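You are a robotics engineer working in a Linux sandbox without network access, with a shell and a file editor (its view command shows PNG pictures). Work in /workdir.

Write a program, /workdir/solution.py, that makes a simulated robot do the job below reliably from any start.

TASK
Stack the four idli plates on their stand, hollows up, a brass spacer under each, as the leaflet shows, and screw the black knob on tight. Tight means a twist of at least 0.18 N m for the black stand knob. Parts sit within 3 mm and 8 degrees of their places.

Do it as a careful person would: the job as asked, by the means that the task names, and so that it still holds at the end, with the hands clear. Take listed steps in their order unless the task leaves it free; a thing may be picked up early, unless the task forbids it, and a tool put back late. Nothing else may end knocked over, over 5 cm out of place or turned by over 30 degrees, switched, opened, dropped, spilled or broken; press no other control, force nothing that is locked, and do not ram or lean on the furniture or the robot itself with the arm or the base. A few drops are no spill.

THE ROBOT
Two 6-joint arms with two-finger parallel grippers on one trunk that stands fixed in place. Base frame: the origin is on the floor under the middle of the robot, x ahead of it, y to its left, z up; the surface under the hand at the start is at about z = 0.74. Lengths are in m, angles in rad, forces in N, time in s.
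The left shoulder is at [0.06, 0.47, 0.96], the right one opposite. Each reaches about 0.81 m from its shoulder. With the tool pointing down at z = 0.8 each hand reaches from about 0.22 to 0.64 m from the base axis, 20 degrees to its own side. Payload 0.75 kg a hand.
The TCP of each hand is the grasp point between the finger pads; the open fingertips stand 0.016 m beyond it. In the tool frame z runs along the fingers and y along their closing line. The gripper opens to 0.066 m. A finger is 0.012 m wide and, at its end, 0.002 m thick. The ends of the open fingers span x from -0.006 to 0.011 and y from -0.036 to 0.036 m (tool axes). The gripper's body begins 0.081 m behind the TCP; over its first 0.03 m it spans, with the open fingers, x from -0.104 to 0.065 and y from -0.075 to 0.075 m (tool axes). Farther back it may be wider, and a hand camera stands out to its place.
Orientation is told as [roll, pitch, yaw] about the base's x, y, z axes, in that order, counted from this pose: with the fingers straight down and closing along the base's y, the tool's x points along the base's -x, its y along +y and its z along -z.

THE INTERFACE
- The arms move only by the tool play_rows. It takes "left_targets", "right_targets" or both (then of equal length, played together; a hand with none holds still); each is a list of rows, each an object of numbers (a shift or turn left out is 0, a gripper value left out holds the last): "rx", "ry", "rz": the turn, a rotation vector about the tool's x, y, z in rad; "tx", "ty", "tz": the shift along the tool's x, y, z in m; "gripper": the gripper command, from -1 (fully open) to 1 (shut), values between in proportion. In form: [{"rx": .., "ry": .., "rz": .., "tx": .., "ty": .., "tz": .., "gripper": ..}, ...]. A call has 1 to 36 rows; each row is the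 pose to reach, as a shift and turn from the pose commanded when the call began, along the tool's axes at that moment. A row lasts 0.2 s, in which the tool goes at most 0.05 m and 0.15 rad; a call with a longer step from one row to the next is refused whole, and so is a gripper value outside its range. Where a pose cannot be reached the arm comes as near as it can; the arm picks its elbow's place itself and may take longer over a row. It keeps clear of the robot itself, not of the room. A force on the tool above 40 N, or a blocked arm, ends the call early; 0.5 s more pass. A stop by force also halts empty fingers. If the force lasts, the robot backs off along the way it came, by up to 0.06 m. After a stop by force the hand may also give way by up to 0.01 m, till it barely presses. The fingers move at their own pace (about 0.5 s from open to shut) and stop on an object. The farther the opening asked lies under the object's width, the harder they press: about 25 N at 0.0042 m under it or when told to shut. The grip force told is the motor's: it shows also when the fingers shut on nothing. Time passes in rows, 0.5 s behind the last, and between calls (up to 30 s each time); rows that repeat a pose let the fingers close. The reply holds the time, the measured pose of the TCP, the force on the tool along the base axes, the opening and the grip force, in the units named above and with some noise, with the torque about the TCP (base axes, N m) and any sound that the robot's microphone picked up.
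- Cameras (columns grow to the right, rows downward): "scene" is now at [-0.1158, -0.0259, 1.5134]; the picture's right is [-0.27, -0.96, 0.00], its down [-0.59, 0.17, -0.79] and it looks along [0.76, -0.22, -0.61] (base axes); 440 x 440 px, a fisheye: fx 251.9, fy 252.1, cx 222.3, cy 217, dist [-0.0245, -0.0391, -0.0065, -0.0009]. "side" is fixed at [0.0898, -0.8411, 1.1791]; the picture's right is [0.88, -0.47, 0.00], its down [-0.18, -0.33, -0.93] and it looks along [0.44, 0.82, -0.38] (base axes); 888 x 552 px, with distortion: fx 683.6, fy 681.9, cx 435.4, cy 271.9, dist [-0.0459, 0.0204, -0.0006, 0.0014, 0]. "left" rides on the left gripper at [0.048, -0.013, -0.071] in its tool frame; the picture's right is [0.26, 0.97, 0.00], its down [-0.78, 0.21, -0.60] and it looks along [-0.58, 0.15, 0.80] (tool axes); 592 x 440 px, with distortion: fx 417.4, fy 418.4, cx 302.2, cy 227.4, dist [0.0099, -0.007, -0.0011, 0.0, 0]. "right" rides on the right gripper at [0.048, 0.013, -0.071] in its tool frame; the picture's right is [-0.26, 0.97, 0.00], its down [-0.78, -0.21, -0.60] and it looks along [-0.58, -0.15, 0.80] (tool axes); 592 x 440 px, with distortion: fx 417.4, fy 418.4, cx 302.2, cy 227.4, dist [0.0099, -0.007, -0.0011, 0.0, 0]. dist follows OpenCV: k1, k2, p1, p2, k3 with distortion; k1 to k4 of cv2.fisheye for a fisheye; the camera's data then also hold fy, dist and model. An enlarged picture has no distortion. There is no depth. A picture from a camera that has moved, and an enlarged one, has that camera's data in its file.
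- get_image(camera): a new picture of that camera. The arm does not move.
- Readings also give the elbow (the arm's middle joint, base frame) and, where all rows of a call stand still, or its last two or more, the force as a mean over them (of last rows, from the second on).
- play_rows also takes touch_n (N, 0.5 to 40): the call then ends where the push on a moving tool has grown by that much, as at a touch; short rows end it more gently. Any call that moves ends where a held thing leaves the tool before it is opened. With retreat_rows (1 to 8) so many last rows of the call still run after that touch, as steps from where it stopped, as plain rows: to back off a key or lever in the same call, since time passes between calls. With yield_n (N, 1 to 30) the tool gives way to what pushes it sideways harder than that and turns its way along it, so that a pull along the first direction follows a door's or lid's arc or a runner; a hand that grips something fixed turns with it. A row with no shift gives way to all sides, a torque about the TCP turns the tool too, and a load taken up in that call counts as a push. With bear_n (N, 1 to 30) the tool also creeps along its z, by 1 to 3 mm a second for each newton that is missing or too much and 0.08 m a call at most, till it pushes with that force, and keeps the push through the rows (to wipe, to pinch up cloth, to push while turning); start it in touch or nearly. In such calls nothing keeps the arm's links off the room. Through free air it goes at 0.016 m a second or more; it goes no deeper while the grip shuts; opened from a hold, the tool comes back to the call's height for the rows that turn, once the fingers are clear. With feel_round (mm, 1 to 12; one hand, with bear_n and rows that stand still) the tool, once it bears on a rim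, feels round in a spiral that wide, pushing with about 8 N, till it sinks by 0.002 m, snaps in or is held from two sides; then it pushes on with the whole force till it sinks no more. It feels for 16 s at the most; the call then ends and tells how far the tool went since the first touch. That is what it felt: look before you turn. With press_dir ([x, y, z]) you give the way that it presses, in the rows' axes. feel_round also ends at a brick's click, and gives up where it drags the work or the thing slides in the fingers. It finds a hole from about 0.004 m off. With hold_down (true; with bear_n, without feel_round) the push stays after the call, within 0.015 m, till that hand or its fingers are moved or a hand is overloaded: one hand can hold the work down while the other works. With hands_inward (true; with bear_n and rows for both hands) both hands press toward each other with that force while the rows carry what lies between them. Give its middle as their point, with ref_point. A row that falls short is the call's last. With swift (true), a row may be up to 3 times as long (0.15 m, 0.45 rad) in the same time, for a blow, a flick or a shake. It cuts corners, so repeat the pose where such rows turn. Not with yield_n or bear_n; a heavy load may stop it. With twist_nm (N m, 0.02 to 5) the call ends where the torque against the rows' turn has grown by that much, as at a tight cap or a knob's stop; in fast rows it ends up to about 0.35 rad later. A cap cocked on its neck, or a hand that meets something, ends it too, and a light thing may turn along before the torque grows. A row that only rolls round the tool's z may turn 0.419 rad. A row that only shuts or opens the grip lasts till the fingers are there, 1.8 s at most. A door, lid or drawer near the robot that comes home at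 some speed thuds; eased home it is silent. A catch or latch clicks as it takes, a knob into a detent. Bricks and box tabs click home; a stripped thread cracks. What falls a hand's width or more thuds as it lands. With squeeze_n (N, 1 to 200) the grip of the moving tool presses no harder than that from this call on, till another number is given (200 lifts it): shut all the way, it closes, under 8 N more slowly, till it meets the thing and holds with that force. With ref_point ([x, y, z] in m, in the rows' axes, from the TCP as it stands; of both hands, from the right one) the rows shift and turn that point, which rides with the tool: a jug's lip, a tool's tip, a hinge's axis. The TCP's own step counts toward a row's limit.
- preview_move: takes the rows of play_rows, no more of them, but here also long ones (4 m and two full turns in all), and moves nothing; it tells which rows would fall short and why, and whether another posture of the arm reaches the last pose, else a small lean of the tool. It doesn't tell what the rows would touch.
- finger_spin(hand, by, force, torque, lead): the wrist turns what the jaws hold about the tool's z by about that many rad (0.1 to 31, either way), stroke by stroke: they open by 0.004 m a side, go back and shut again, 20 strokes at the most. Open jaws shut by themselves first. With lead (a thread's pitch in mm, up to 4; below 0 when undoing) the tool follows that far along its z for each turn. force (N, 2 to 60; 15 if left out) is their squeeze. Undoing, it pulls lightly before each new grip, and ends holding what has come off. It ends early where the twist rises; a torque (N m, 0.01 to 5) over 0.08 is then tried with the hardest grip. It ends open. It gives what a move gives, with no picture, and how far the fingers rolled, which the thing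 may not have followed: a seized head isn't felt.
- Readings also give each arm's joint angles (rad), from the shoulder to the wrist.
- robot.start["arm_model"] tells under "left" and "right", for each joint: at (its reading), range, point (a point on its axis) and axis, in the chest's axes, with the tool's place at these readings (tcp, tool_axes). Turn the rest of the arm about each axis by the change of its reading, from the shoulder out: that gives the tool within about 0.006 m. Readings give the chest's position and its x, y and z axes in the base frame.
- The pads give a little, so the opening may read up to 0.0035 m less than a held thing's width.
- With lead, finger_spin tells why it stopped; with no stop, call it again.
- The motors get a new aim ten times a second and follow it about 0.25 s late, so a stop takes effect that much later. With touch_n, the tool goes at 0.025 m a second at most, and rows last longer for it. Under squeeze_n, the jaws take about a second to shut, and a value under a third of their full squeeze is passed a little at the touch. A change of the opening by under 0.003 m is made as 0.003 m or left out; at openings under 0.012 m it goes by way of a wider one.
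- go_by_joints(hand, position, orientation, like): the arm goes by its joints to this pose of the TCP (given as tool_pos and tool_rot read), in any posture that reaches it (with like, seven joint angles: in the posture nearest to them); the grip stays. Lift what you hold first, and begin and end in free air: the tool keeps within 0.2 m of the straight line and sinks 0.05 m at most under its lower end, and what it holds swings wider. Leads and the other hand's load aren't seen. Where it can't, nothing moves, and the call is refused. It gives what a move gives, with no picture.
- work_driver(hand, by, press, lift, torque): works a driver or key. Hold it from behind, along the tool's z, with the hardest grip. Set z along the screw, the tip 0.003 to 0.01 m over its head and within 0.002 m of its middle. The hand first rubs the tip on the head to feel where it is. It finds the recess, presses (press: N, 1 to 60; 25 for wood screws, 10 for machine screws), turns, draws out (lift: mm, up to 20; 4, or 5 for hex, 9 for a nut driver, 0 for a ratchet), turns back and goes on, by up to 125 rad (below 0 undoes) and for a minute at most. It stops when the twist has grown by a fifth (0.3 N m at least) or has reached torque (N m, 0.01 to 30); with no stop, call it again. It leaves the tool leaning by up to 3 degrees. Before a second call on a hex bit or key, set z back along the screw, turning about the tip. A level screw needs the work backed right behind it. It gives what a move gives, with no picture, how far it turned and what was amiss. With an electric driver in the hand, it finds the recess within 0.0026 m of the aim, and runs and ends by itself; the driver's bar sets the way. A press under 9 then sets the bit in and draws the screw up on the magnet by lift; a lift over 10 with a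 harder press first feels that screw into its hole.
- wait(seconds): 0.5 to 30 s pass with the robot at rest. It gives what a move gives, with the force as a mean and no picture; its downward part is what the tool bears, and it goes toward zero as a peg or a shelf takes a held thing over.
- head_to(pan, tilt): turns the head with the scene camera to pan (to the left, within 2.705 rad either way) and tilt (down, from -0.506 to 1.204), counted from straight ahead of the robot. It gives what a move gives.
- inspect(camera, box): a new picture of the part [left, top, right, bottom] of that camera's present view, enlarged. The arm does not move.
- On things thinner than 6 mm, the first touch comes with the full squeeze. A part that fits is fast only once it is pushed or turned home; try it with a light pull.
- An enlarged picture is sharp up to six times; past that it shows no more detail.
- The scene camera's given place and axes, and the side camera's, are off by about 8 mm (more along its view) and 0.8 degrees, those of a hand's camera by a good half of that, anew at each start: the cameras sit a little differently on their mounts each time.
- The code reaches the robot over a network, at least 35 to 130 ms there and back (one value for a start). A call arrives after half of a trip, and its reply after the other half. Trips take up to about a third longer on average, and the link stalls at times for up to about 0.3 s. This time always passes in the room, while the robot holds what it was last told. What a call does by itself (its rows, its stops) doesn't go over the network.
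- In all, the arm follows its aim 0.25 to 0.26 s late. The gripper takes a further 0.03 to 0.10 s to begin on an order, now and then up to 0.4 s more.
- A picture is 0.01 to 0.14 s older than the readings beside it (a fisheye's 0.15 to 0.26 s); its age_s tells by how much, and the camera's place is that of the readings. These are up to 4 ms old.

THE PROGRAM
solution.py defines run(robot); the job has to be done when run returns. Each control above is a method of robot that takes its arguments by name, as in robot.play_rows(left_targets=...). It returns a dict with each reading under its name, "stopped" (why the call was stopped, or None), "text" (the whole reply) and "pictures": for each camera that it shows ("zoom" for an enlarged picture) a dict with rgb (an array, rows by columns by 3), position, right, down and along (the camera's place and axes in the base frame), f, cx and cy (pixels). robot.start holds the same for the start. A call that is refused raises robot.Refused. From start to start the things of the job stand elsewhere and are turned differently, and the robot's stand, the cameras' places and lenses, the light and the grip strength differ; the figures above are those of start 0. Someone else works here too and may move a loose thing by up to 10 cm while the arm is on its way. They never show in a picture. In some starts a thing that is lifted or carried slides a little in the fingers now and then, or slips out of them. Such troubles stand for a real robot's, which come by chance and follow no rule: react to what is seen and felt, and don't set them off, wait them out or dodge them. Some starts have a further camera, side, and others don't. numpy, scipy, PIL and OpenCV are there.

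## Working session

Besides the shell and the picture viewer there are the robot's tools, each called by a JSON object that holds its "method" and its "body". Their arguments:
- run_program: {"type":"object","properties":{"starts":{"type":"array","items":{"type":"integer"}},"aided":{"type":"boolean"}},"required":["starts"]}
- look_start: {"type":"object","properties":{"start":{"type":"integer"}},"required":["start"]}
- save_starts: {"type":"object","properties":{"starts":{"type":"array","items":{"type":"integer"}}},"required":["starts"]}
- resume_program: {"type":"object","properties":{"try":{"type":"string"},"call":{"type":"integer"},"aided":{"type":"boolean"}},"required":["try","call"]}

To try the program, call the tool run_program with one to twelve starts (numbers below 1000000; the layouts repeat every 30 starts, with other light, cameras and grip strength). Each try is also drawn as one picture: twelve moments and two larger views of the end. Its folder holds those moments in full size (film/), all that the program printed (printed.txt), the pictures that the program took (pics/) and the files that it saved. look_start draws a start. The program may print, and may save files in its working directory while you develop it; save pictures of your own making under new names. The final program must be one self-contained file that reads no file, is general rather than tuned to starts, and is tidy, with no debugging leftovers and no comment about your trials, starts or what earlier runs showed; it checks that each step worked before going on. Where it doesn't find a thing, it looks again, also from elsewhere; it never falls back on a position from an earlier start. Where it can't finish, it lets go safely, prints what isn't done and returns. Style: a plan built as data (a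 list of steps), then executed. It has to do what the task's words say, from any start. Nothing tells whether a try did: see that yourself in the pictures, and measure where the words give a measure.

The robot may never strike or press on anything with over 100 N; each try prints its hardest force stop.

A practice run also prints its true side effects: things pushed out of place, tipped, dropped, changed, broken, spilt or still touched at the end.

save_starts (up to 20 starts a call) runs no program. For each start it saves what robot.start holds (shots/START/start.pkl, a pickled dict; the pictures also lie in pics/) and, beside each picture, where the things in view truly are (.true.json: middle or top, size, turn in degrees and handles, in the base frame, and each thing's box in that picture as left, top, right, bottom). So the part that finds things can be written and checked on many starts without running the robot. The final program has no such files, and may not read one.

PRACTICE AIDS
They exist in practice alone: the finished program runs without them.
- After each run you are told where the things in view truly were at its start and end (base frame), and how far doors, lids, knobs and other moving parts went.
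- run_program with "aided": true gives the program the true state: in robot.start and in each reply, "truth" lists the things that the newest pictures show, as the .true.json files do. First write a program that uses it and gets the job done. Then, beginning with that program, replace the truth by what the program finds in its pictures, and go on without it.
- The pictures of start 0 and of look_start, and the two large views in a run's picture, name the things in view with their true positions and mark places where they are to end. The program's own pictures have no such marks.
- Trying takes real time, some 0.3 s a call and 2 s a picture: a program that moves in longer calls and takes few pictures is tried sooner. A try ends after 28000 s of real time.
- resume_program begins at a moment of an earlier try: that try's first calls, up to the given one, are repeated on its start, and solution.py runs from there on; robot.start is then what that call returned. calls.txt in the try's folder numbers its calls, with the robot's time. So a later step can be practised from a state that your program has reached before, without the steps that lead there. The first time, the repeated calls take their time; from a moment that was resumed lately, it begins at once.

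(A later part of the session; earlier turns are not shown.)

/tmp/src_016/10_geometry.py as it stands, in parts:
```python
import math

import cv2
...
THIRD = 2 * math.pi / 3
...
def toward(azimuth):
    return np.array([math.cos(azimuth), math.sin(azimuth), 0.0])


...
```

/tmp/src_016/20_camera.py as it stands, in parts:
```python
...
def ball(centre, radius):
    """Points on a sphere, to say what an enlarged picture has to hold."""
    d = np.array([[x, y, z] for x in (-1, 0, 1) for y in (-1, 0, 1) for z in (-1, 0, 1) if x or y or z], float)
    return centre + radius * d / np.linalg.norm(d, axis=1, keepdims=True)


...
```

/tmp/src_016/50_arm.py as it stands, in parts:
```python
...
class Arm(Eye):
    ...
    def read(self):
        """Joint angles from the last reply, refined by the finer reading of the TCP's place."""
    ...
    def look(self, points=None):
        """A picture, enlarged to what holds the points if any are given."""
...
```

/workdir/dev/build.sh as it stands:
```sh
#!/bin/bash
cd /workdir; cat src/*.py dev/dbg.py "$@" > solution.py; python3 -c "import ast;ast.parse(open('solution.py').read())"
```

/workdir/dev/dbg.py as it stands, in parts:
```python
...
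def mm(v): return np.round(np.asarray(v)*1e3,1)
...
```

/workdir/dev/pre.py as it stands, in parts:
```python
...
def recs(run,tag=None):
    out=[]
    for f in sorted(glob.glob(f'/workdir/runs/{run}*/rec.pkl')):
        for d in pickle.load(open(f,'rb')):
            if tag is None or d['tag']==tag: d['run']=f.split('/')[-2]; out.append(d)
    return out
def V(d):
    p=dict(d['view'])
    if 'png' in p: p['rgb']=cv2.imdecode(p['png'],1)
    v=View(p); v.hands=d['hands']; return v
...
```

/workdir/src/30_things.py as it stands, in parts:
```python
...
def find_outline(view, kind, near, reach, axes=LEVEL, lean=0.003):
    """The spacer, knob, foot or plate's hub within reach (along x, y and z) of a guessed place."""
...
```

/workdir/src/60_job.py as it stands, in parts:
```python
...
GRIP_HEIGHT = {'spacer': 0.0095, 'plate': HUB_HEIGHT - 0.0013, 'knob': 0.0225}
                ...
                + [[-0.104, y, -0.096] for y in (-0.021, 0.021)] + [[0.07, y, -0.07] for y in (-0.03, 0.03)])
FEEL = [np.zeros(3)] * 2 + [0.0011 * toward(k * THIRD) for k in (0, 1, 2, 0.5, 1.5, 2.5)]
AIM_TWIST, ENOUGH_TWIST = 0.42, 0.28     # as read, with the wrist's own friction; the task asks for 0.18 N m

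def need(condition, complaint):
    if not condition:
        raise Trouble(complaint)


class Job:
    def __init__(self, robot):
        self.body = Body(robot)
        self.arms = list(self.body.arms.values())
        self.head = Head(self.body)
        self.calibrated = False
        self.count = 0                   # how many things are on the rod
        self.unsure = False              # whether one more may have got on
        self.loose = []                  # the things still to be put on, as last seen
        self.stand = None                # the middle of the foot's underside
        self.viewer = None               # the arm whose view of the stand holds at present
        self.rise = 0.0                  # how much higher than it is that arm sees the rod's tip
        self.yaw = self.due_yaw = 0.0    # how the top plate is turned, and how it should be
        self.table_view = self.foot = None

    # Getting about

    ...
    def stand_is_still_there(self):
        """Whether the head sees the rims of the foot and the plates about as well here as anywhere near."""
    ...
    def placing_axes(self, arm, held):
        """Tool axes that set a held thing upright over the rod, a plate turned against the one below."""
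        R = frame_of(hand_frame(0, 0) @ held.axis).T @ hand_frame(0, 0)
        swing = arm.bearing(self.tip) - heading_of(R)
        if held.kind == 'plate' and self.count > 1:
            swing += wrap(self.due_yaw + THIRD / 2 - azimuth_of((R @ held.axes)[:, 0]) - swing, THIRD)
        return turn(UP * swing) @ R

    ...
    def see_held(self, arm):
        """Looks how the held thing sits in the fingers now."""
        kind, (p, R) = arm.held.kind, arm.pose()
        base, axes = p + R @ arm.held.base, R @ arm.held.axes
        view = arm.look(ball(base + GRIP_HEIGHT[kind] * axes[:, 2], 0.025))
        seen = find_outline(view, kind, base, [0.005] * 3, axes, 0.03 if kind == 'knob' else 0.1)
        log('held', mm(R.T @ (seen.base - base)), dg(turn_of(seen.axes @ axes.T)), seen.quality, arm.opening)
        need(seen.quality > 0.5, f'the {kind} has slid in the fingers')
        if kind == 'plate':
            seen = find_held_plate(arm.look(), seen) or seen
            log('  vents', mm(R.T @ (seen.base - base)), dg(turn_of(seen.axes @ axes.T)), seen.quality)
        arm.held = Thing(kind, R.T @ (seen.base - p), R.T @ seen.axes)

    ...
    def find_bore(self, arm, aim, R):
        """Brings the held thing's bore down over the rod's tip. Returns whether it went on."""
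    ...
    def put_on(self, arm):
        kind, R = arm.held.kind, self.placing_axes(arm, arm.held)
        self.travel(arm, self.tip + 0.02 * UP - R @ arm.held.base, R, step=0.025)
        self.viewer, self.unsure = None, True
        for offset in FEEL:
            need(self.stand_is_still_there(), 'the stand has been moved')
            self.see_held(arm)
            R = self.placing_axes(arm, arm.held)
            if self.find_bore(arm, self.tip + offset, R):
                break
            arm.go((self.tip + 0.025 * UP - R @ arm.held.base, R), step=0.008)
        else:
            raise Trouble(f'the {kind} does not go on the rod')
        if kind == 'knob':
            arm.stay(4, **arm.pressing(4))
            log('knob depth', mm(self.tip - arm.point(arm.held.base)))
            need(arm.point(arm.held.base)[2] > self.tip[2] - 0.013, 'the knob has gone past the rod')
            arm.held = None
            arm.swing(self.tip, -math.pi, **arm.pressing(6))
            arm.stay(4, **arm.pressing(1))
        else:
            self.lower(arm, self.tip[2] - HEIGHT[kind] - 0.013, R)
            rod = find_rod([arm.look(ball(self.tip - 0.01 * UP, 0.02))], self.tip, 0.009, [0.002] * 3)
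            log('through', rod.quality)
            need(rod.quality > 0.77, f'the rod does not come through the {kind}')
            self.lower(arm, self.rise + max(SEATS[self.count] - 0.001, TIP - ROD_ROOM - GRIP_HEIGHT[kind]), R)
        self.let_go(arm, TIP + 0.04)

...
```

```bash
cd /workdir; cat src/50_arm.py; cat dev/dbg.py dev/full.py dev/pre.py
```

```text
# ---------------------------------------------------------------- the arms

SIDES = ('left', 'right')
JOINTS = [0, 1, 3, 4, 5, 6]
OPEN = 0.066
WRIST = 0.2                              # from the wrist's middle to the TCP
SLACK = np.array([0.003, 0.010, 0.0045, 0.0035, 0.0035, 0.003])     # friction's dead band in each joint
CAMERA_PLACE = {'left': np.array([0.0484, -0.01285, -0.0706]), 'right': np.array([0.0484, 0.01285, -0.0706])}
CAMERA_AXES = {'left': turn([-0.54376, -0.41816, 1.26407]), 'right': turn([-0.44824, -0.58211, 1.75944])}


class Chain:
    """An arm's kinematics, from the model that the robot tells."""

    def __init__(self, start, side):
        model = start['arm_model'][side]
        chest, chest_axes = np.array(start['chest position']), np.array(start['chest axes']).T
        self.at = np.array(model['at'])[JOINTS]
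        self.range = np.array(model['range'])[JOINTS]
        self.points = np.array(model['point'])[JOINTS] @ chest_axes.T + chest
        self.axes = np.array([unit(chest_axes @ model['axis'][j]) for j in JOINTS])
        self.tcp = chest_axes @ model['tcp'] + chest
        self.tool = Rotation.from_matrix(chest_axes @ np.array(model['tool_axes']).T).as_matrix()
        self.shoulder = self.points[1]
        self.sign = np.sign(self.axes[0, 2])
        self.reach = sum(np.linalg.norm(self.points[a] - self.points[b]) for a, b in ((1, 2), (2, 4)))

    def forward(self, q):
        """The tool's place and axes, and each joint's point and axis."""
        R, t = np.eye(3), np.zeros(3)
        points, axes = [], []
        for point, axis, angle in zip(self.points, self.axes, q - self.at):
            points.append(R @ point + t)
            axes.append(R @ axis)
            step = turn(axis * angle)
            t, R = t + R @ (point - step @ point), R @ step
        return R @ self.tcp + t, R @ self.tool, np.array(points), np.array(axes)

    def error(self, q, p, R):
        """How far a pose lies from that of q, and the Jacobian at q."""
        here, axes_here, points, axes = self.forward(q)
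        return np.r_[p - here, turn_of(R @ axes_here.T)], np.vstack([np.cross(axes, here - points).T, axes.T])

    def inverse(self, p, R, seed=None):
        """Joint angles for a pose, or None."""
        if np.linalg.norm(p - WRIST * R[:, 2] - self.shoulder) > self.reach - 0.003:
            return None
        if seed is None:
            bearing = azimuth_of(p - WRIST * R[:, 2] - self.shoulder)
            seed = [self.sign * bearing, 0.2, 1.7, 0, 1.2, self.sign * wrap(bearing - heading_of(R))]
        q = np.array(seed, float)
        for _ in range(40):
            e, J = self.error(q, p, R)
            if np.abs(e).max() < 2e-5:
                return q
            step = np.linalg.solve(J.T @ J + 1e-5 * np.eye(6), J.T @ e)
            q = np.clip(q + step * min(1, 0.4 / np.abs(step).max()), self.range[:, 0] + 0.08, self.range[:, 1] - 0.08)
        return None


class Arm(Eye):
    """One arm with its camera. Poses are true ones: the motors' readings with the offsets that
    the arm has learned from its own pictures."""

    def __init__(self, body, side):
        self.body, self.side = body, side
        self.chain = Chain(body.now, side)
        self.offsets, self.mount, self.finger_mount = np.zeros(6), np.zeros(6), np.zeros(6)
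        self.lag = np.zeros(6)           # how far the command is reckoned to lie ahead of the motors
        self.sightings = []
        self.held, self.origin = None, None      # the held thing in tool axes, and as it stood before
        self.lens = View(body.now['pictures'][side])
        self.read()

    def read(self):
        """Joint angles from the last reply, refined by the finer reading of the TCP's place."""
        now = self.body.now
        q = np.array(now[self.side + '_joint angles'])[JOINTS]
        R = Rotation.from_euler('xyz', now[self.side + '_tool_rot']).as_matrix() @ hand_frame(0, 0)
        e, J = self.chain.error(q, np.array(now[self.side + '_tool_pos']), R)
        weight = np.array([4, 4, 4, 0.6, 0.6, 0.6]) ** 2
        self.q = q + np.linalg.solve(J.T @ (weight[:, None] * J) + 0.3 * np.eye(6), J.T @ (weight * e))
        self.opening = now[self.side + '_gripper_width']

    def pose(self, q=None):
        return self.chain.forward((self.q if q is None else q) + self.offsets)[:2]

    def joints_for(self, p, R, seed=None):
        q = self.chain.inverse(p, R, None if seed is None else seed + self.offsets)
        return None if q is None else q - self.offsets

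    def bearing(self, point):
        return azimuth_of(point - self.chain.shoulder)

    def camera(self, p, R, mount=None):
        mount = self.mount if mount is None else mount
        return p + R @ (CAMERA_PLACE[self.side] + mount[:3]), R @ turn(mount[3:]) @ CAMERA_AXES[self.side]

    def viewpoint(self, target, azimuth, elevation, distance):
        """The tool pose from which the camera looks at target along azimuth, down by elevation."""
        along = CAMERA_AXES[self.side][:, 2]
        tilt = math.acos(math.sin(elevation) / math.hypot(along[0], along[2])) - math.atan2(-along[0], along[2])
        R = hand_frame(azimuth - azimuth_of(hand_frame(0, tilt) @ along), tilt)
        return target - distance * R @ along - R @ CAMERA_PLACE[self.side], R

    def look(self, points=None):
        """A picture, enlarged to what holds the points if any are given."""
        p, R = self.pose()
        self.lens.pos, self.lens.R = self.camera(p, R)
        view = self.body.picture(self.side, None if points is None else self.lens.box_round(points))
        view.pos, view.R = self.lens.pos, self.lens.R
        view.hands = [(*arm.pose(), arm.opening) for arm in self.body.arms.values()]
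        return view

    # Learning the offsets

    def note_fingers(self, view):
        pose = view.pos, view.R, view.hands
        view.pos, view.R, view.hands = CAMERA_PLACE[self.side], CAMERA_AXES[self.side], []
        mount = find_mount(view, self.opening)
        view.pos, view.R, view.hands = pose
        return mount

    def note_plate(self, view, plate, name, height):
        """Keeps a sighting of a plate that lies level at this height; name ties sightings of one plate together."""
        self.sightings.append((self.q, view.R.T @ (plate.base - view.pos), view.R.T @ plate.axes, name, height))

    def learn(self):
        """Fits the joints' and the camera's offsets so that all sightings agree."""
        names = sorted({s[3] for s in self.sightings})

        def seen(x):
            rows = []
            for q, base, axes, _, _ in self.sightings:
                eye, eye_axes = self.camera(*self.chain.forward(q + x[:6])[:2], x[6:12])
                axes = eye_axes @ axes
                rows.append(np.r_[eye + eye_axes @ base, axes[:2, 2], azimuth_of(axes[:, 0])])
            return np.array(rows)

        def residual(x):
            rows, out = seen(x), []
            for name in names:
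                mine = [i for i, s in enumerate(self.sightings) if s[3] == name]
                group = rows[mine]
                group[:, 5] = wrap(group[:, 5] - group[0, 5], THIRD)
                mean = group.mean(0)
                out.append(((group - mean) / [4e-4, 4e-4, 4e-4, 0.002, 0.002, 0.003]).ravel())
                out.append([(mean[2] - self.sightings[mine[0]][4]) / 5e-4, mean[3] / 0.002, mean[4] / 0.002])
            return np.concatenate(out)

        prior = np.r_[self.offsets[0], np.zeros(5), self.finger_mount]
        spread = [1e-4, 0.01, 0.01, 0.045, 0.03, 0.04, 3e-4, 3e-4, 4e-4, 0.003, 0.003, 0.003]
        x, _, r = robust_fit(residual, np.r_[self.offsets, self.mount], prior, spread, 7)
        self.offsets, self.mount = x[:6], x[6:]
        return np.median(np.abs(r))

    # Moving

    def track(self, waypoints, step=0.035, spin=0.13):
        """Joint angles, one set a row, along straight lines through the waypoints (place, axes)."""
        q, path = self.q, []
        p0, R0 = self.pose()
        for p1, R1 in waypoints:
            aside = [wrap(heading_of(R) - self.bearing(p)) for p, R in ((p0, R0), (p1, R1))]
            swing = aside[1] - aside[0] + wrap(self.bearing(p1) - self.bearing(p0))
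            rest = turn_of(turn(-UP * swing) @ R1 @ R0.T)
            n = max(1, math.ceil(np.linalg.norm(p1 - p0) / step), math.ceil(math.hypot(swing, np.linalg.norm(rest)) / spin))
            for s in np.arange(1, n + 1) / n:
                q = self.joints_for(p0 + s * (p1 - p0), turn(UP * swing * s) @ turn(rest * s) @ R0, q)
                if q is None:
                    raise Trouble(f'the {self.side} arm cannot reach {np.round(p1, 3)}')
                path.append(q)
            p0, R0 = p1, R1
        return path

    def rows(self, path):
        """Rows for play_rows; each joint is aimed beyond its goal by its dead band."""
        start = self.q + self.lag
        aims, last, lag = [start], self.q, self.lag
        for q in path:
            lag = np.clip(lag + 2 * (q - last), -SLACK, SLACK)
            aims.append(q + lag)
            last = q
        poses = [self.chain.forward(start)[:2]]
        for a, b in zip(aims, aims[1:]):
            (p0, R0), (p1, R1) = poses[-1], self.chain.forward(b)[:2]
            n = 1 + int(max(np.linalg.norm(p1 - p0) / 0.048, np.linalg.norm(turn_of(R0.T @ R1)) / 0.145))
            poses += [self.chain.forward(a + (b - a) * (i + 1) / n)[:2] for i in range(n)]
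        return poses, aims[-1]

    def go(self, *waypoints, step=0.035, opening=None, hold=0, **options):
        path = self.track(waypoints, step)
        return self.body.play({self: path + path[-1:] * hold}, opening, **options)

    def within_reach(self, p, R):
        """This place, drawn in toward the shoulder as far as the reach needs."""
        inward = unit(flat(self.chain.shoulder - p))
        return next((p + d * inward for d in np.arange(0, 0.2, 0.005)
                     if np.linalg.norm(p + d * inward - WRIST * R[:, 2] - self.chain.shoulder) < self.chain.reach - 0.015), p)

    def over(self, p, R, height):
        """Waypoints up to a height, across at it, and down to a pose."""
        ends = [(self.within_reach(np.r_[q[:2], height], S), S) for q, S in (self.pose(), (p, R)) if q[2] < height]
        return ends + [(p, R)]

    def nudge(self, point, shift, R):
        """Shifts a point of the tool a little, with the joints that answer best, and turns the tool toward R."""
        p, now = self.pose()
        J = self.chain.error(self.q + self.offsets, p, now)[1]
        J[:3] += np.cross(J[3:].T, now @ point).T
        weight = 1 / np.array([3e-4, 3e-4, 6e-4, 0.015, 0.015, 0.015])
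        A, e = weight[:, None] * J, weight * np.r_[shift, turn_of(R @ now.T)]
        step = np.linalg.solve(A.T @ A + np.diag((0.3 * SLACK / SLACK.min() ** 2) ** 2 * 0.1), A.T @ e)
        return self.body.play({self: [self.q + step]})

    def point(self, point):
        p, R = self.pose()
        return p + R @ point

    def settle(self, point, target, R, across, upright, tries=12):
        """Nudges until a point of the tool lies at target, within so much across and upright."""
        for _ in range(tries):
            miss = target - self.point(point)
            if math.hypot(*miss[:2]) < across and abs(miss[2]) < upright:
                break
            self.nudge(point, 0.8 * miss * [1, 1, abs(miss[2]) > 0.5 * upright], R)
        return target - self.point(point)

    def swing(self, centre, angle, **options):
        """Turns the tool about the vertical through centre, by this angle or as far as the joints allow.
        Returns how far it meant to turn, and why it was stopped."""
        p, R = self.pose()
        path = [self.q]
        count = math.ceil(abs(angle) / 0.1)
        for n in range(count):
            S = turn(UP * angle * (n + 1) / count)
            q = self.joints_for(centre + S @ (p - centre), S @ R, path[-1])
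            if q is None or q[2] < min(0.3, self.q[2] - 0.1) or abs(q[5]) > max(2.7, abs(self.q[5])):
                break
            path.append(q)
        angle *= (len(path) - 1) / count
        if R[2, 2] > -0.998 or len(path) == 1:
            return angle, self.body.play({self: path[1:] or path}, **options)
        count = math.ceil(abs(angle) / 0.3)
        return angle, self.body.rows({self.side + '_targets': [{'rz': -angle * (n + 1) / count} for n in range(count)]}, **options)

    def pressing(self, force):
        """Options for play_rows that make the tool press straight down."""
        return {'bear_n': force, 'press_dir': (-self.pose()[1][2]).tolist()}

    def twist(self):
        """The torque about the vertical that the wrist's last joint bears."""
        along = self.chain.forward(self.q)[1][:, 2]
        return float(np.array(self.body.now[self.side + '_torque']) @ along / along[2])

    def stay(self, rows, opening=None, **options):
        return self.body.play({self: [self.q] * rows}, opening, **options)


class Body:
    """The robot: its last readings, its arms, and the calls that move them."""

    def __init__(self, robot):
        self.robot, self.now = robot, robot.start
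        self.arms = {side: Arm(self, side) for side in SIDES}

    def call(self, name, **arguments):
        try:
            self.now = getattr(self.robot, name)(**arguments)
        except self.robot.Refused as refusal:
            raise Trouble(f'{name} was refused: {refusal}')
        for arm in self.arms.values():
            arm.read()
        return self.now

    def picture(self, camera, box=None):
        if box is None:
            return View(self.robot.get_image(camera=camera)['pictures'][camera])
        return View(self.robot.inspect(camera=camera, box=box)['pictures']['zoom'])

    def rows(self, targets, **options):
        """Plays rows. Only a stop on the twist that was asked for is in order; it is returned."""
        stopped = self.call('play_rows', **targets, **options)['stopped']
        if stopped:
            for side in SIDES:
                self.arms[side].lag *= side + '_targets' not in targets
            if 'twist_nm' not in options or 'torque' not in stopped:
                raise Trouble(stopped)
        return stopped

    def play(self, paths, opening=None, **options):
        """Plays joint paths on one arm or both. Returns why it was stopped, or None."""
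        plans = {arm: arm.rows(path) for arm, path in paths.items()}
        short = {arm: np.abs(np.array(path) - arm.q).max() < 0.03 for arm, path in paths.items()}
        count = max(len(poses) for poses, _ in plans.values()) - 1
        for first in range(0, count, 36):
            targets = {}
            for arm, (poses, _) in plans.items():
                poses = poses + poses[-1:] * (count + 1 - len(poses))
                p0, R0 = poses[first]
                rows = [dict(zip(('tx', 'ty', 'tz', 'rx', 'ry', 'rz'), map(float, np.r_[R0.T @ (p - p0), turn_of(R0.T @ R)])))
                        for p, R in poses[first + 1:first + 37]]
                if opening is not None:
                    rows[0]['gripper'] = float(np.clip(1 - 2 * opening / OPEN, -1, 1))
                targets[arm.side + '_targets'] = rows
            if self.rows(targets, **options):
                return self.now['stopped']
        for arm, (_, aim) in plans.items():
            arm.lag = np.clip(aim - (arm.q if short[arm] else paths[arm][-1]), -SLACK, SLACK)
        return None


import pickle, time, sys, traceback
np.set_printoptions(precision=4, suppress=True, linewidth=200, legacy='1.25')
def truth(d,name): return [t for t in d['truth'] if name in t['name']]
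REC=[]; LOG=[]; CALLS=[0]
def rec(tag,view=None,**k):
    d=dict(tag=tag,call=CALLS[0],**k)
    if view is not None:
        d['view']=dict(png=cv2.imencode('.png',view.rgb.astype(np.uint8))[1],position=view.pos,right=view.R[:,0],down=view.R[:,1],along=view.R[:,2],f=view.f[0],fy=view.f[1],cx=view.c[0],cy=view.c[1],dist=view.dist,model='fisheye' if view.fisheye else 'radial'); d['hands']=view.hands
    REC.append(d)
def dump():
    pickle.dump(REC,open('rec.pkl','wb')); open('log.txt','w').write('\n'.join(LOG)+'\n')
def mm(v): return np.round(np.asarray(v)*1e3,1)
def dg(v): return np.round(np.degrees(v),2)
def log(*a): LOG.append(f'{CALLS[0]} '+' '.join(f'{x:.4g}' if isinstance(x,float) else str(x) for x in a))
def _wrap_look(cls):
    old=cls.look
    def look(self,points=None):
        v=old(self,points); f=sys._getframe(1)
        loc={k:(dict(kind=x.kind,base=x.base.copy(),axes=x.axes.copy()) if isinstance(x,Thing) else x) for k,x in f.f_locals.items() if isinstance(x,(Thing,float,str)) or (isinstance(x,np.ndarray) and x.size<10)}
        rec(f.f_code.co_name,v,side=getattr(self,'side','head'),loc=loc,zoom=points is not None); return v
    cls.look=look
_wrap_look(Arm); _wrap_look(Head)
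def _wrap_count(name):
    old=getattr(Body,name)
    def f(self,*a,**k):
        CALLS[0]+=1; r=old(self,*a,**k)
        if name=='call' and r['stopped']: log('STOPPED',r['stopped'])
        return r
    setattr(Body,name,f)
_wrap_count('call'); _wrap_count('picture')
def guarded(f):
    def run(robot):
        try: f(robot)
        except Exception: log(traceback.format_exc()); print(traceback.format_exc()[-300:])
        finally: dump()
    return run
def save(j,name):
    r=j.body.robot; j.body.robot=None; top=getattr(j,'top',None); now=j.body.now; j.body.now={k:v for k,v in now.items() if k!='pictures'}
    def plain(o,seen):
        if id(o) in seen: return ('ref',id(o))
        if type(o).__name__ in ('Job','Body','Arm','Head','Chain','View','Thing'):
            seen.add(id(o)); return ('obj',id(o),type(o).__name__,{k:plain(v.astype(np.uint8) if k=='rgb' else v,seen) for k,v in o.__dict__.items() if k not in ('tones','grey') and not (k=='points' and type(o).__name__=='View')})
        if isinstance(o,list): return ('list',[plain(v,seen) for v in o])
        if isinstance(o,tuple): return ('tuple',[plain(v,seen) for v in o])
        if isinstance(o,dict): return ('dict',[(plain(k,seen),plain(v,seen)) for k,v in o.items()])
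        return ('val',o)
    pickle.dump(plain(j,set()),open(f'state_{CALLS[0]:04d}_{name}.pkl','wb')); j.body.robot=r; j.body.now=now; open('log.txt','w').write('\n'.join(LOG)+'\n')
def restore(path,robot):
    objs={}
    def back(t):
        if t[0]=='ref': return objs[t[1]]
        if t[0]=='obj':
            o=objs[t[1]]=object.__new__(globals()[t[2]]); o.__dict__.update({k:back(v) for k,v in t[3].items()})
            if t[2]=='View':
                o.rgb=o.rgb.astype(np.float32); o.tones=np.log(o.rgb+40); o.grey=np.log(o.rgb.mean(2)+40)
                if hasattr(o,'seen'): o.points=mosaic([o]).points
            return o
        if t[0]=='list': return [back(v) for v in t[1]]
        if t[0]=='tuple': return tuple(back(v) for v in t[1])
        if t[0]=='dict': return {back(k):back(v) for k,v in t[1]}
        return t[1]
    j=back(pickle.load(open(path,'rb'))); j.body.robot=robot; j.body.now=robot.start; [a.read() for a in j.arms]; CALLS[0]=int(path.split('state_')[1][:4]); return j
_carry=carry_out
def carry_out(job,text,*a):
    log('=====',text,job.body.now['time']); ok=_carry(job,text,*a)
    if ok and not text.startswith('stagger'): save(job,str([s[0] for s in PLAN].index(text)+1) if text!='let go' else 'x')
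    return ok
run=guarded(run)
import sys,json,glob,os
for f in sorted(glob.glob('/workdir/src/*.py')): exec(open(f).read())
exec(open('/workdir/dev/dbg.py').read())
sys.path.insert(0,'/workdir/dev')
from mont import mont
def load(path):
    d=json.load(open(path+'.json')); d['rgb']=cv2.imread(path+'.png')[:,:,::-1].copy(); return d
def recs(run,tag=None):
    out=[]
    for f in sorted(glob.glob(f'/workdir/runs/{run}*/rec.pkl')):
        for d in pickle.load(open(f,'rb')):
            if tag is None or d['tag']==tag: d['run']=f.split('/')[-2]; out.append(d)
    return out
def V(d):
    p=dict(d['view'])
    if 'png' in p: p['rgb']=cv2.imdecode(p['png'],1)
    v=View(p); v.hands=d['hands']; return v
def bgr(v): return np.clip(v.rgb if hasattr(v,'rgb') else v,0,255).astype(np.uint8)[:,:,::-1].copy()
def draw(im,uv,col=(0,255,0),r=1,k=1):
    for u in np.reshape(uv,(-1,2)):
        if np.all(np.abs(u)<5000): cv2.circle(im,(int(round(((u[0]+0.5)*k-0.5)*16)),int(round(((u[1]+0.5)*k-0.5)*16))),int(r*16),col,-1,cv2.LINE_AA,4)
def counts(run):
    out=[]
    for l in open(f'/workdir/runs/{run}/log.txt'):
        if '=====' in l:
            w=l.split(); c=None
            if w[2]=='put': c=2*(int(w[4])-1)+(w[3]=='plate')
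            if w[2]=='set': c=8
            if w[2]=='bring': c=0
            if c is not None: out.append((int(w[0]),c))
    return out
def count_at(d): return ([0]+[c for k,c in counts(d['run']) if k<d['call']])[-1]
```

```bash
cd /workdir; ls runs | tail -12; ls runs/017_start3; grep -v -e press -e lower runs/017_start3/log.txt | sed -n '/set the knob/,$p' | cut -c1-200 | head -70; sed -n 286,300p src/60_job.py
```

```text
013_start0
014_start0
015_start0
016_start1
016_start2
016_start6
017_start3
017_start4
017_start5
017_start6
017_start7
017_start8
calls.txt
film
film.png
log.txt
pics
printed.txt
rec.pkl
solution.py
state_0017_1.pkl
state_0035_2.pkl
state_0052_3.pkl
state_0069_4.pkl
state_0106_5.pkl
state_0144_6.pkl
state_0184_8.pkl
state_0231_9.pkl
state_0266_11.pkl
state_0307_12.pkl
state_0342_14.pkl
state_0377_15.pkl
state_0816_x.pkl
377 ===== set the knob on the rod 423.1
380 top plate [ 0.5 -2.  -0.5] [0.14 0.05] -0.51 12
382   rod 0.5835
384   rod 0.4133
384 rod [300.7 -14.2] [-2.1  0.7 -1. ] 1.4
384 TROUBLE set the knob on the rod the two views of the rod's tip do not agree 13
394 survey [302.8 -14.5 740. ] [('knob', array([ 485.4, -374.3]), 0.92)]
396 top plate [-0.1 -0.8 -0.3] [0.13 0.05] 0.39 12
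398   rod 0.6083
400   rod 0.4095
400 rod [300.4 -14.3] [-2.3  1.1 -0.9] 1.5
400 TROUBLE set the knob on the rod the two views of the rod's tip do not agree 13
410 survey [302.7 -14.5 740. ] [('knob', array([ 485.4, -374.3]), 0.94)]
412 top plate [ 0.  -0.3 -0.7] [0.16 0.08] 0.54 12
414   rod 0.5974
416   rod 0.4108
416 rod [301.4 -14. ] [-1.3  0.8 -3.1] 0
418 look knob [ 2.9 -1.6 -3.3] [-0.01  0.02] 0.7656
418 grip 0 0 0 [ 0.23  0.6   1.71 -0.03  0.82 -0.05] [ 1.09  0.59  1.   -0.03  1.54 -0.05]
420 close [-0.3  0.9 -0.1] 0.6406
424 settle [-0.4 -0.5  0.8]
425 width 0.0301
427 held [-0.4 -0.2  0.3] [-0.05 -0.64  0.  ] 0.8413 0.0301
429 still 0.6113 0.6113 [0. 0.]
430 held [-0.1 -0.1  0.1] [ 0.19 -0.31  0.  ] 0.7419 0.0301
435 hover [ 0.4 -0.2 -0.4]
446 still 0.6068 0.6068 [ 0. -4.]
447 held [-0.4 -0.  -0.3] [ 1.55 -1.13  0.  ] 0.8361 0.0301
454 hover [0.2 0.3 0.5]
462 still 0.598 0.598 [ 0. -4.]
463 held [ 0.  -0.1  0.2] [-0.8   0.08 -0.  ] 0.7742 0.0301
467 hover [ 0.2 -0.   0.3]
475 still 0.5989 0.5989 [ 0. -4.]
476 held [ 0.3 -0.2  0. ] [-1.12 -0.15  0.  ] 0.7377 0.0301
481 hover [-0.3  0.1  0.3]
489 still 0.5994 0.5994 [ 0. -4.]
490 held [ 0.3 -0.1 -0. ] [-0.88 -0.01 -0.  ] 0.7833 0.0301
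494 hover [-0.4 -0.2  0.7]
502 still 0.6043 0.6043 [ 0. -4.]
503 held [0. 0. 0.] [-0.08  0.18  0.  ] 0.7705 0.0301
505 hover [-0.3 -0.3 -0.5]
513 still 0.6025 0.6025 [ 0. -4.]
514 held [ 0.6  0.1 -0.1] [-1.68  1.35  0.  ] 0.8197 0.0301
517 hover [-0.3 -0.4  0.6]
525 still 0.611 0.611 [ 0. -4.]
526 held [ 0.1 -0.1  0. ] [-0.58  0.05  0.  ] 0.7541 0.0301
528 hover [0.2 0.1 1. ]
537 TROUBLE set the knob on the rod the knob does not go on the rod 10
553 survey [303.1 -17.4 740. ] [('knob', array([ 482.9, -374.8]), 0.92)]
555 top plate [ 0.3 -0.4 -0.7] [0.08 0.14] -0.34 12
556 top knob [ 3.4 -3.4  1.2] 0.1719
558 top plate [-0.4  1.  -0.4] [ 0.23 -0.  ] -0.31 12
559 top knob [-2.7 -0.6  2. ] 0.09375
561 top plate [-0.3 -0.8 -0.4] [0.11 0.12] -0.36 12
562 top knob [-0.5  0.2  1.5] 0.125
564 top plate [ 0.3  0.1 -0.3] [0.1  0.07] -0.34 12
566   rod 0.5997
568   rod 0.4087
568 rod [301.1 -17.5] [-2.3 -0.2 -2.3] 0
570 look knob [ 3.4 -1.4 -3.2] [-0.01  0.03] 0.75
570 grip 0 0 0 [ 0.23  0.59  1.72 -0.03  0.82 -0.05] [ 1.09  0.58  1.02 -0.03  1.53 -0.05]
572 close [-0.1  1.   0.1] 0.6406
584 settle [ 0.9 -0.1  0.5]
585 width 0.0301
587 held [-0.4 -0.2 -0.1] [-0.14 -0.6   0.  ] 0.8226 0.0301
589 still 0.6013 0.6013 [0. 0.]
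590 held [-0.2 -0.   0.1] [ 0.42 -0.32 -0.  ] 0.7581 0.0301
592 hover [-0.1 -0.3  0.9]
601 still 0.601 0.601 [-2. -6.]
602 held [-0.4  0.  -0.1] [ 1.8  -1.42 -0.  ] 0.7377 0.0302
                            for back in (0, 0.01, 0.02, 0.04) for x in (-0.002 - 0.3 * back, 0.009 + 0.21 * back)])
        points = p + np.vstack([fingers, HAND]) @ R.T
        others = [(t.base, PLATE_RADIUS if t.kind == 'plate' else WIDTH[t.kind] / 2, t.base[2] + HEIGHT[t.kind])
                  for t in self.loose if np.linalg.norm(t.base - thing.base) > 0.012]
        others += [(self.stand, PLATE_RADIUS, SEATS[self.count]), (self.stand, 0.02, 2.0)]
        return min(np.maximum(np.linalg.norm((points - base)[:, :2], axis=1) - radius, points[:, 2] - top).min()
                   for base, radius, top in others)

    def placing_axes(self, arm, held):
        """Tool axes that set a held thing upright over the rod, a plate turned against the one below."""
        R = frame_of(hand_frame(0, 0) @ held.axis).T @ hand_frame(0, 0)
        swing = arm.bearing(self.tip) - heading_of(R)
        if held.kind == 'plate' and self.count > 1:
            swing += wrap(self.due_yaw + THIRD / 2 - azimuth_of((R @ held.axes)[:, 0]) - swing, THIRD)
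        return turn(UP * swing) @ R
```

```bash
cd /workdir; grep -v -e press -e lower runs/017_start3/log.txt | sed -n '/^68/,$p' | cut -c1-200 | head -30; sed -n 700,750p runs/017_start3/calls.txt | cut -c1-200; cat runs/017_start3/printed.txt | tail -12
```

```text
682 hover [ 0.1 -0.1  0.2]
691 still 0.6166 0.6166 [-2. -8.]
692 held [ 1.   0.1 -0.2] [-3.54  2.19 -0.  ] 0.8125 0.0303
698 hover [-0.1  0.2 -0.9]
709 still 0.625 0.625 [-2. -8.]
710 held [ 0.8  0.1 -0.4] [-2.48  1.44  0.  ] 0.9219 0.0303
718 hover [ 0.   0.  -0.9]
727 TROUBLE set the knob on the rod the knob does not go on the rod 10
759 survey [300.5 -24.3 740. ] []
761 top plate [ 0.2 -0.7 -0.7] [0.09 0.16] 0.97 12
762 top knob [ 3.3 -3.   1.4] 0.1562
764 top plate [-0.4  0.9 -0.2] [0.26 0.01] 1.09 12
765 top knob [ 3.3  2.9 -0.2] 0.1406
767 top plate [-0.6 -0.8 -0.3] [0.05 0.2 ] 1.15 12
768 top knob [ 3.2 -1.4 -2.7] 0.1719
815 TROUBLE set the knob on the rod no loose knob is to be seen 12
815 ===== let go 806.6
700 724.2 s play_rows
701 725.1 s play_rows
702 725.9 s play_rows
703 726.8 s play_rows
704 727.6 s play_rows
705 728.4 s play_rows
706 729.3 s play_rows
707 730.1 s play_rows
708 731.3 s play_rows
709 731.4 s inspect
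710 731.8 s inspect
711 733.1 s play_rows
712 734.0 s play_rows
713 734.8 s play_rows
714 735.6 s play_rows
715 736.5 s play_rows
716 737.3 s play_rows
717 738.1 s play_rows
718 738.9 s play_rows
719 739.8 s play_rows
720 740.6 s play_rows
721 741.5 s play_rows
722 742.3 s play_rows
723 743.1 s play_rows
724 743.9 s play_rows
725 745.0 s play_rows
726 745.8 s play_rows
727 747.0 s play_rows
728 752.9 s play_rows
729 754.2 s play_rows
730 755.1 s play_rows
731 756.0 s play_rows
732 756.8 s play_rows
733 757.6 s play_rows
734 758.5 s play_rows
735 759.3 s play_rows
736 760.1 s play_rows
737 760.9 s play_rows
738 761.8 s play_rows
739 762.6 s play_rows
740 763.4 s play_rows
741 764.4 s play_rows
742 765.8 s play_rows
743 767.0 s play_rows
744 768.5 s play_rows
745 771.3 s play_rows
746 772.1 s play_rows
747 773.3 s head_to
748 773.4 s get_image
749 773.5 s get_image
750 773.7 s inspect
Trouble in the step "set the knob on the rod": the two views of the rod's tip do not agree
Trouble in the step "set the knob on the rod": the two views of the rod's tip do not agree
Trouble in the step "set the knob on the rod": the knob does not go on the rod
Trouble in the step "set the knob on the rod": the knob does not go on the rod
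Trouble in the step "set the knob on the rod": no loose knob is to be seen
Not done: set the knob on the rod; screw the knob tight; take the hands clear
```

View /workdir/runs/017_start3/film.png

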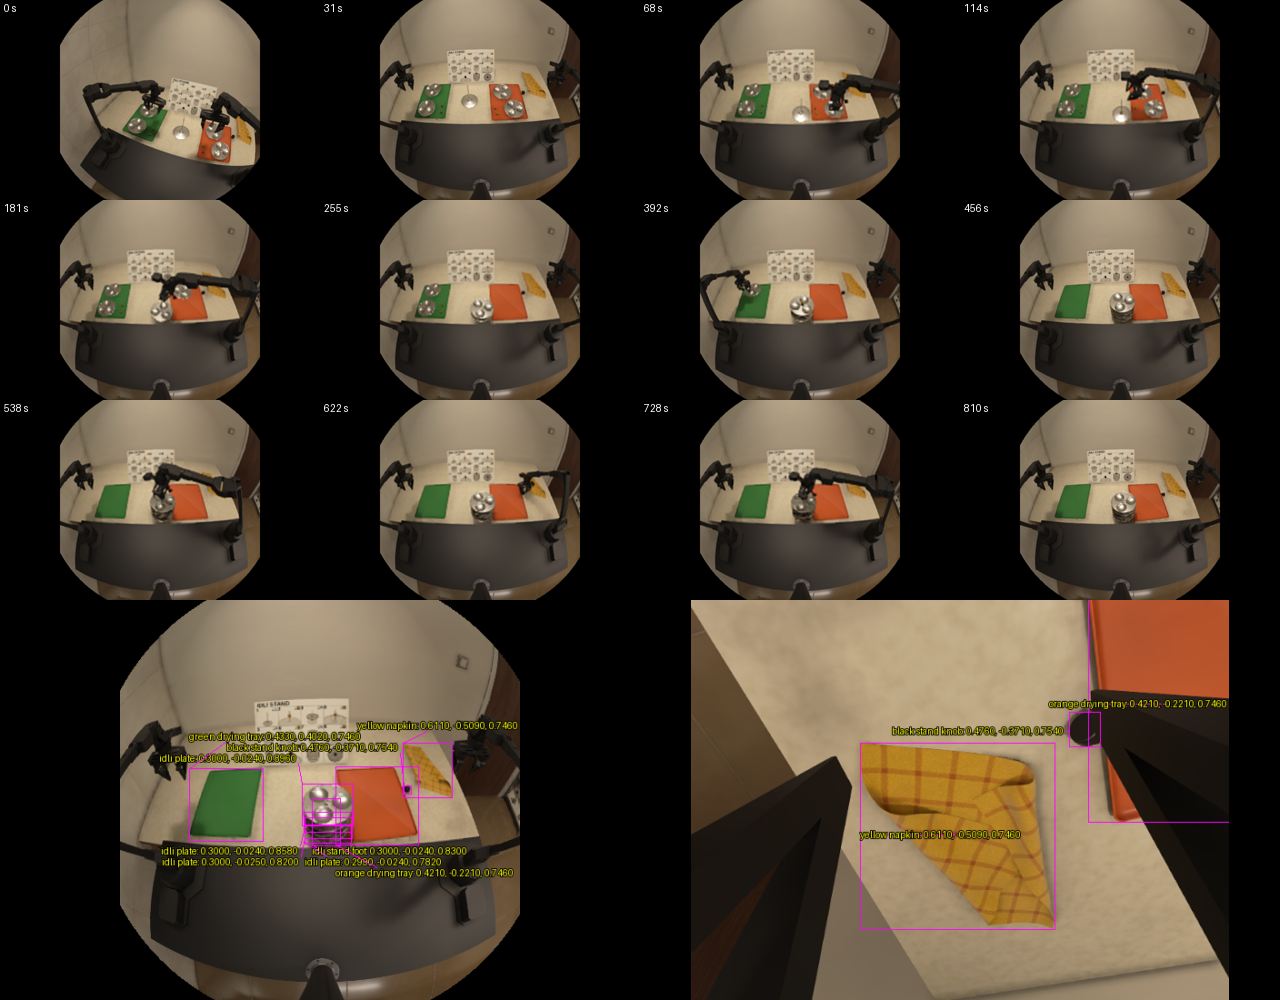

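```bash
cd /workdir; python3 - <<'E'
s=open('src/60_job.py').read()
s=s.replace("""FEEL = [np.zeros(3)] * 2 + [0.0011 * toward(k * THIRD) for k in (0, 1, 2, 0.5, 1.5, 2.5)]
""","""FEEL = [0.0009 * toward(k * THIRD) for k in (0, 1, 2, 0.5, 1.5, 2.5)]      # where to try beside the rod's tip as seen
""")
s=s.replace("""        self.table_view = self.foot = None
""","""        self.table_view = self.foot = None
        self.feel = itertools.cycle(FEEL)
""")
s=s.replace("""        for offset in FEEL:
            need(self.stand_is_still_there(), 'the stand has been moved')
            self.see_held(arm)
            R = self.placing_axes(arm, arm.held)
            if self.find_bore(arm, self.tip + offset, R):
""","""        for again in range(3):
            need(self.stand_is_still_there(), 'the stand has been moved')
            self.see_held(arm)
            R = self.placing_axes(arm, arm.held)
            if self.find_bore(arm, self.tip + (next(self.feel) if again else 0), R):
""")
s=s.replace("seen = find_outline(view, kind, base, [0.005] * 3, axes,","seen = find_outline(view, kind, base, [0.008] * 3, axes,")
s=s.replace("view = arm.look(ball(base + GRIP_HEIGHT[kind] * axes[:, 2], 0.025))\n        seen = find_outline(view, kind, base, [0.008]","view = arm.look(ball(base + GRIP_HEIGHT[kind] * axes[:, 2], 0.027))\n        seen = find_outline(view, kind, base, [0.008]")
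open('src/60_job.py','w').write(s)
s=open('src/10_geometry.py').read()
s=s.replace("import math\n","import itertools\nimport math\n",1)
open('src/10_geometry.py','w').write(s)
E
cat > /tmp/t.py <<'E'
exec(open('/workdir/dev/pre.py').read())
import time
# offline: does a wider reach in see_held give the same answers?
for d in recs('017','see_held')[::3]:
    if not d['zoom']: continue
    v=V(d); L=d['loc']; kind=L['kind']; base=L['base']; axes=L['axes']
    a=find_outline(v,kind,base,[0.005]*3,axes,0.03 if kind=='knob' else 0.1)
    t=time.time(); b=find_outline(v,kind,base,[0.008]*3,axes,0.03 if kind=='knob' else 0.1); t=time.time()-t
    print(d['run'],d['call'],kind,mm(a.base-base),mm(b.base-a.base),round(a.quality,2),round(b.quality,2),round(t,2))
E
python3 /tmp/t.py
```

```text
017_start3 86 spacer [-0.  -0.1 -0.5] [ 0.  0. -0.] 1.0 1.0 0.17
017_start3 159 spacer [ 0.2 -0.2 -0.1] [-0. -0.  0.] 1.0 1.0 0.19
017_start3 249 spacer [ 0.1 -0.2 -0.6] [ 0. -0. -0.] 0.96 0.96 0.12
017_start3 322 spacer [ 0.2 -1.  -0.2] [-0.  0.  0.] 0.98 0.98 0.14
017_start3 427 knob [ 0.4 -0.1 -0.3] [ 0.  0. -0.] 0.84 0.84 0.03
017_start3 463 knob [ 0.1 -0.1 -0.2] [-0. -0.  0.] 0.77 0.77 0.03
017_start3 503 knob [-0.  0. -0.] [ 0.  0. -0.] 0.77 0.77 0.03
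017_start3 587 knob [ 0.5 -0.1  0.1] [ 0. -0. -0.] 0.82 0.82 0.04
017_start3 617 knob [-0.2 -0.9 -0.1] [-0. -0.  0.] 0.84 0.84 0.04
017_start3 675 knob [-0.3 -0.3 -0.1] [-0. -0.  0.] 0.78 0.78 0.04
017_start5 90 spacer [-0.1 -0.1 -0. ] [ 0. -0. -0.] 0.99 0.99 0.16
017_start5 162 spacer [ 0.7 -0.   0.4] [ 0.  0. -0.] 0.99 0.99 0.12
017_start5 254 spacer [-0.  -0.4  0.2] [-0. -0. -0.] 1.0 1.0 0.13
017_start5 361 plate [ 0.1 -0.  -0. ] [ 0. -0. -0.] 0.88 0.88 0.13
017_start5 400 spacer [-0.   0.1  0. ] [-0.  0.  0.] 0.95 0.95 0.21
017_start5 447 plate [-0. -0. -0.] [ 0. -0. -0.] 0.9 0.9 0.09
017_start6 89 spacer [-0. -0. -0.] [ 0.  0. -0.] 0.99 0.99 0.14
017_start6 130 plate [-0.1 -0.1  0. ] [-0. -0. -0.] 1.0 1.0 0.12
017_start6 171 spacer [ 0.1  0.  -0.1] [ 0.  0. -0.] 1.0 1.0 0.19
017_start6 226 plate [-0.1  0.1  0. ] [-0.  0.  0.] 0.95 0.95 0.1
017_start6 266 spacer [-0.   0.1  0. ] [-0.  0.  0.] 0.95 0.95 0.14
017_start6 306 plate [-0.  0. -0.] [ 0. -0. -0.] 0.98 0.98 0.11
017_start6 344 spacer [ 0.1 -0.  -0.1] [ 0. -0. -0.] 0.93 0.93 0.19
017_start6 395 plate [-0. -0. -0.] [ 0.  0. -0.] 1.0 1.0 0.09
017_start6 448 knob [ 0.1 -0.2  0.1] [-0. -0.  0.] 0.8 0.8 0.03
017_start7 124 plate [0.6 0.  0.1] [ 0. -0. -0.] 0.93 0.93 0.11
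017_start7 261 plate [-0.3  0.3  0.2] [ 0.  0. -0.] 0.93 0.93 0.1
017_start7 353 plate [0.  0.1 0.6] [-0.  0.  0.] 0.97 0.97 0.13
017_start7 432 plate [ 0.1 -0.3 -0.2] [ 0. -0. -0.] 0.98 0.98 0.13
```

```bash
cd /workdir; dev/build.sh dev/full.py
```

```text
(no output)
```

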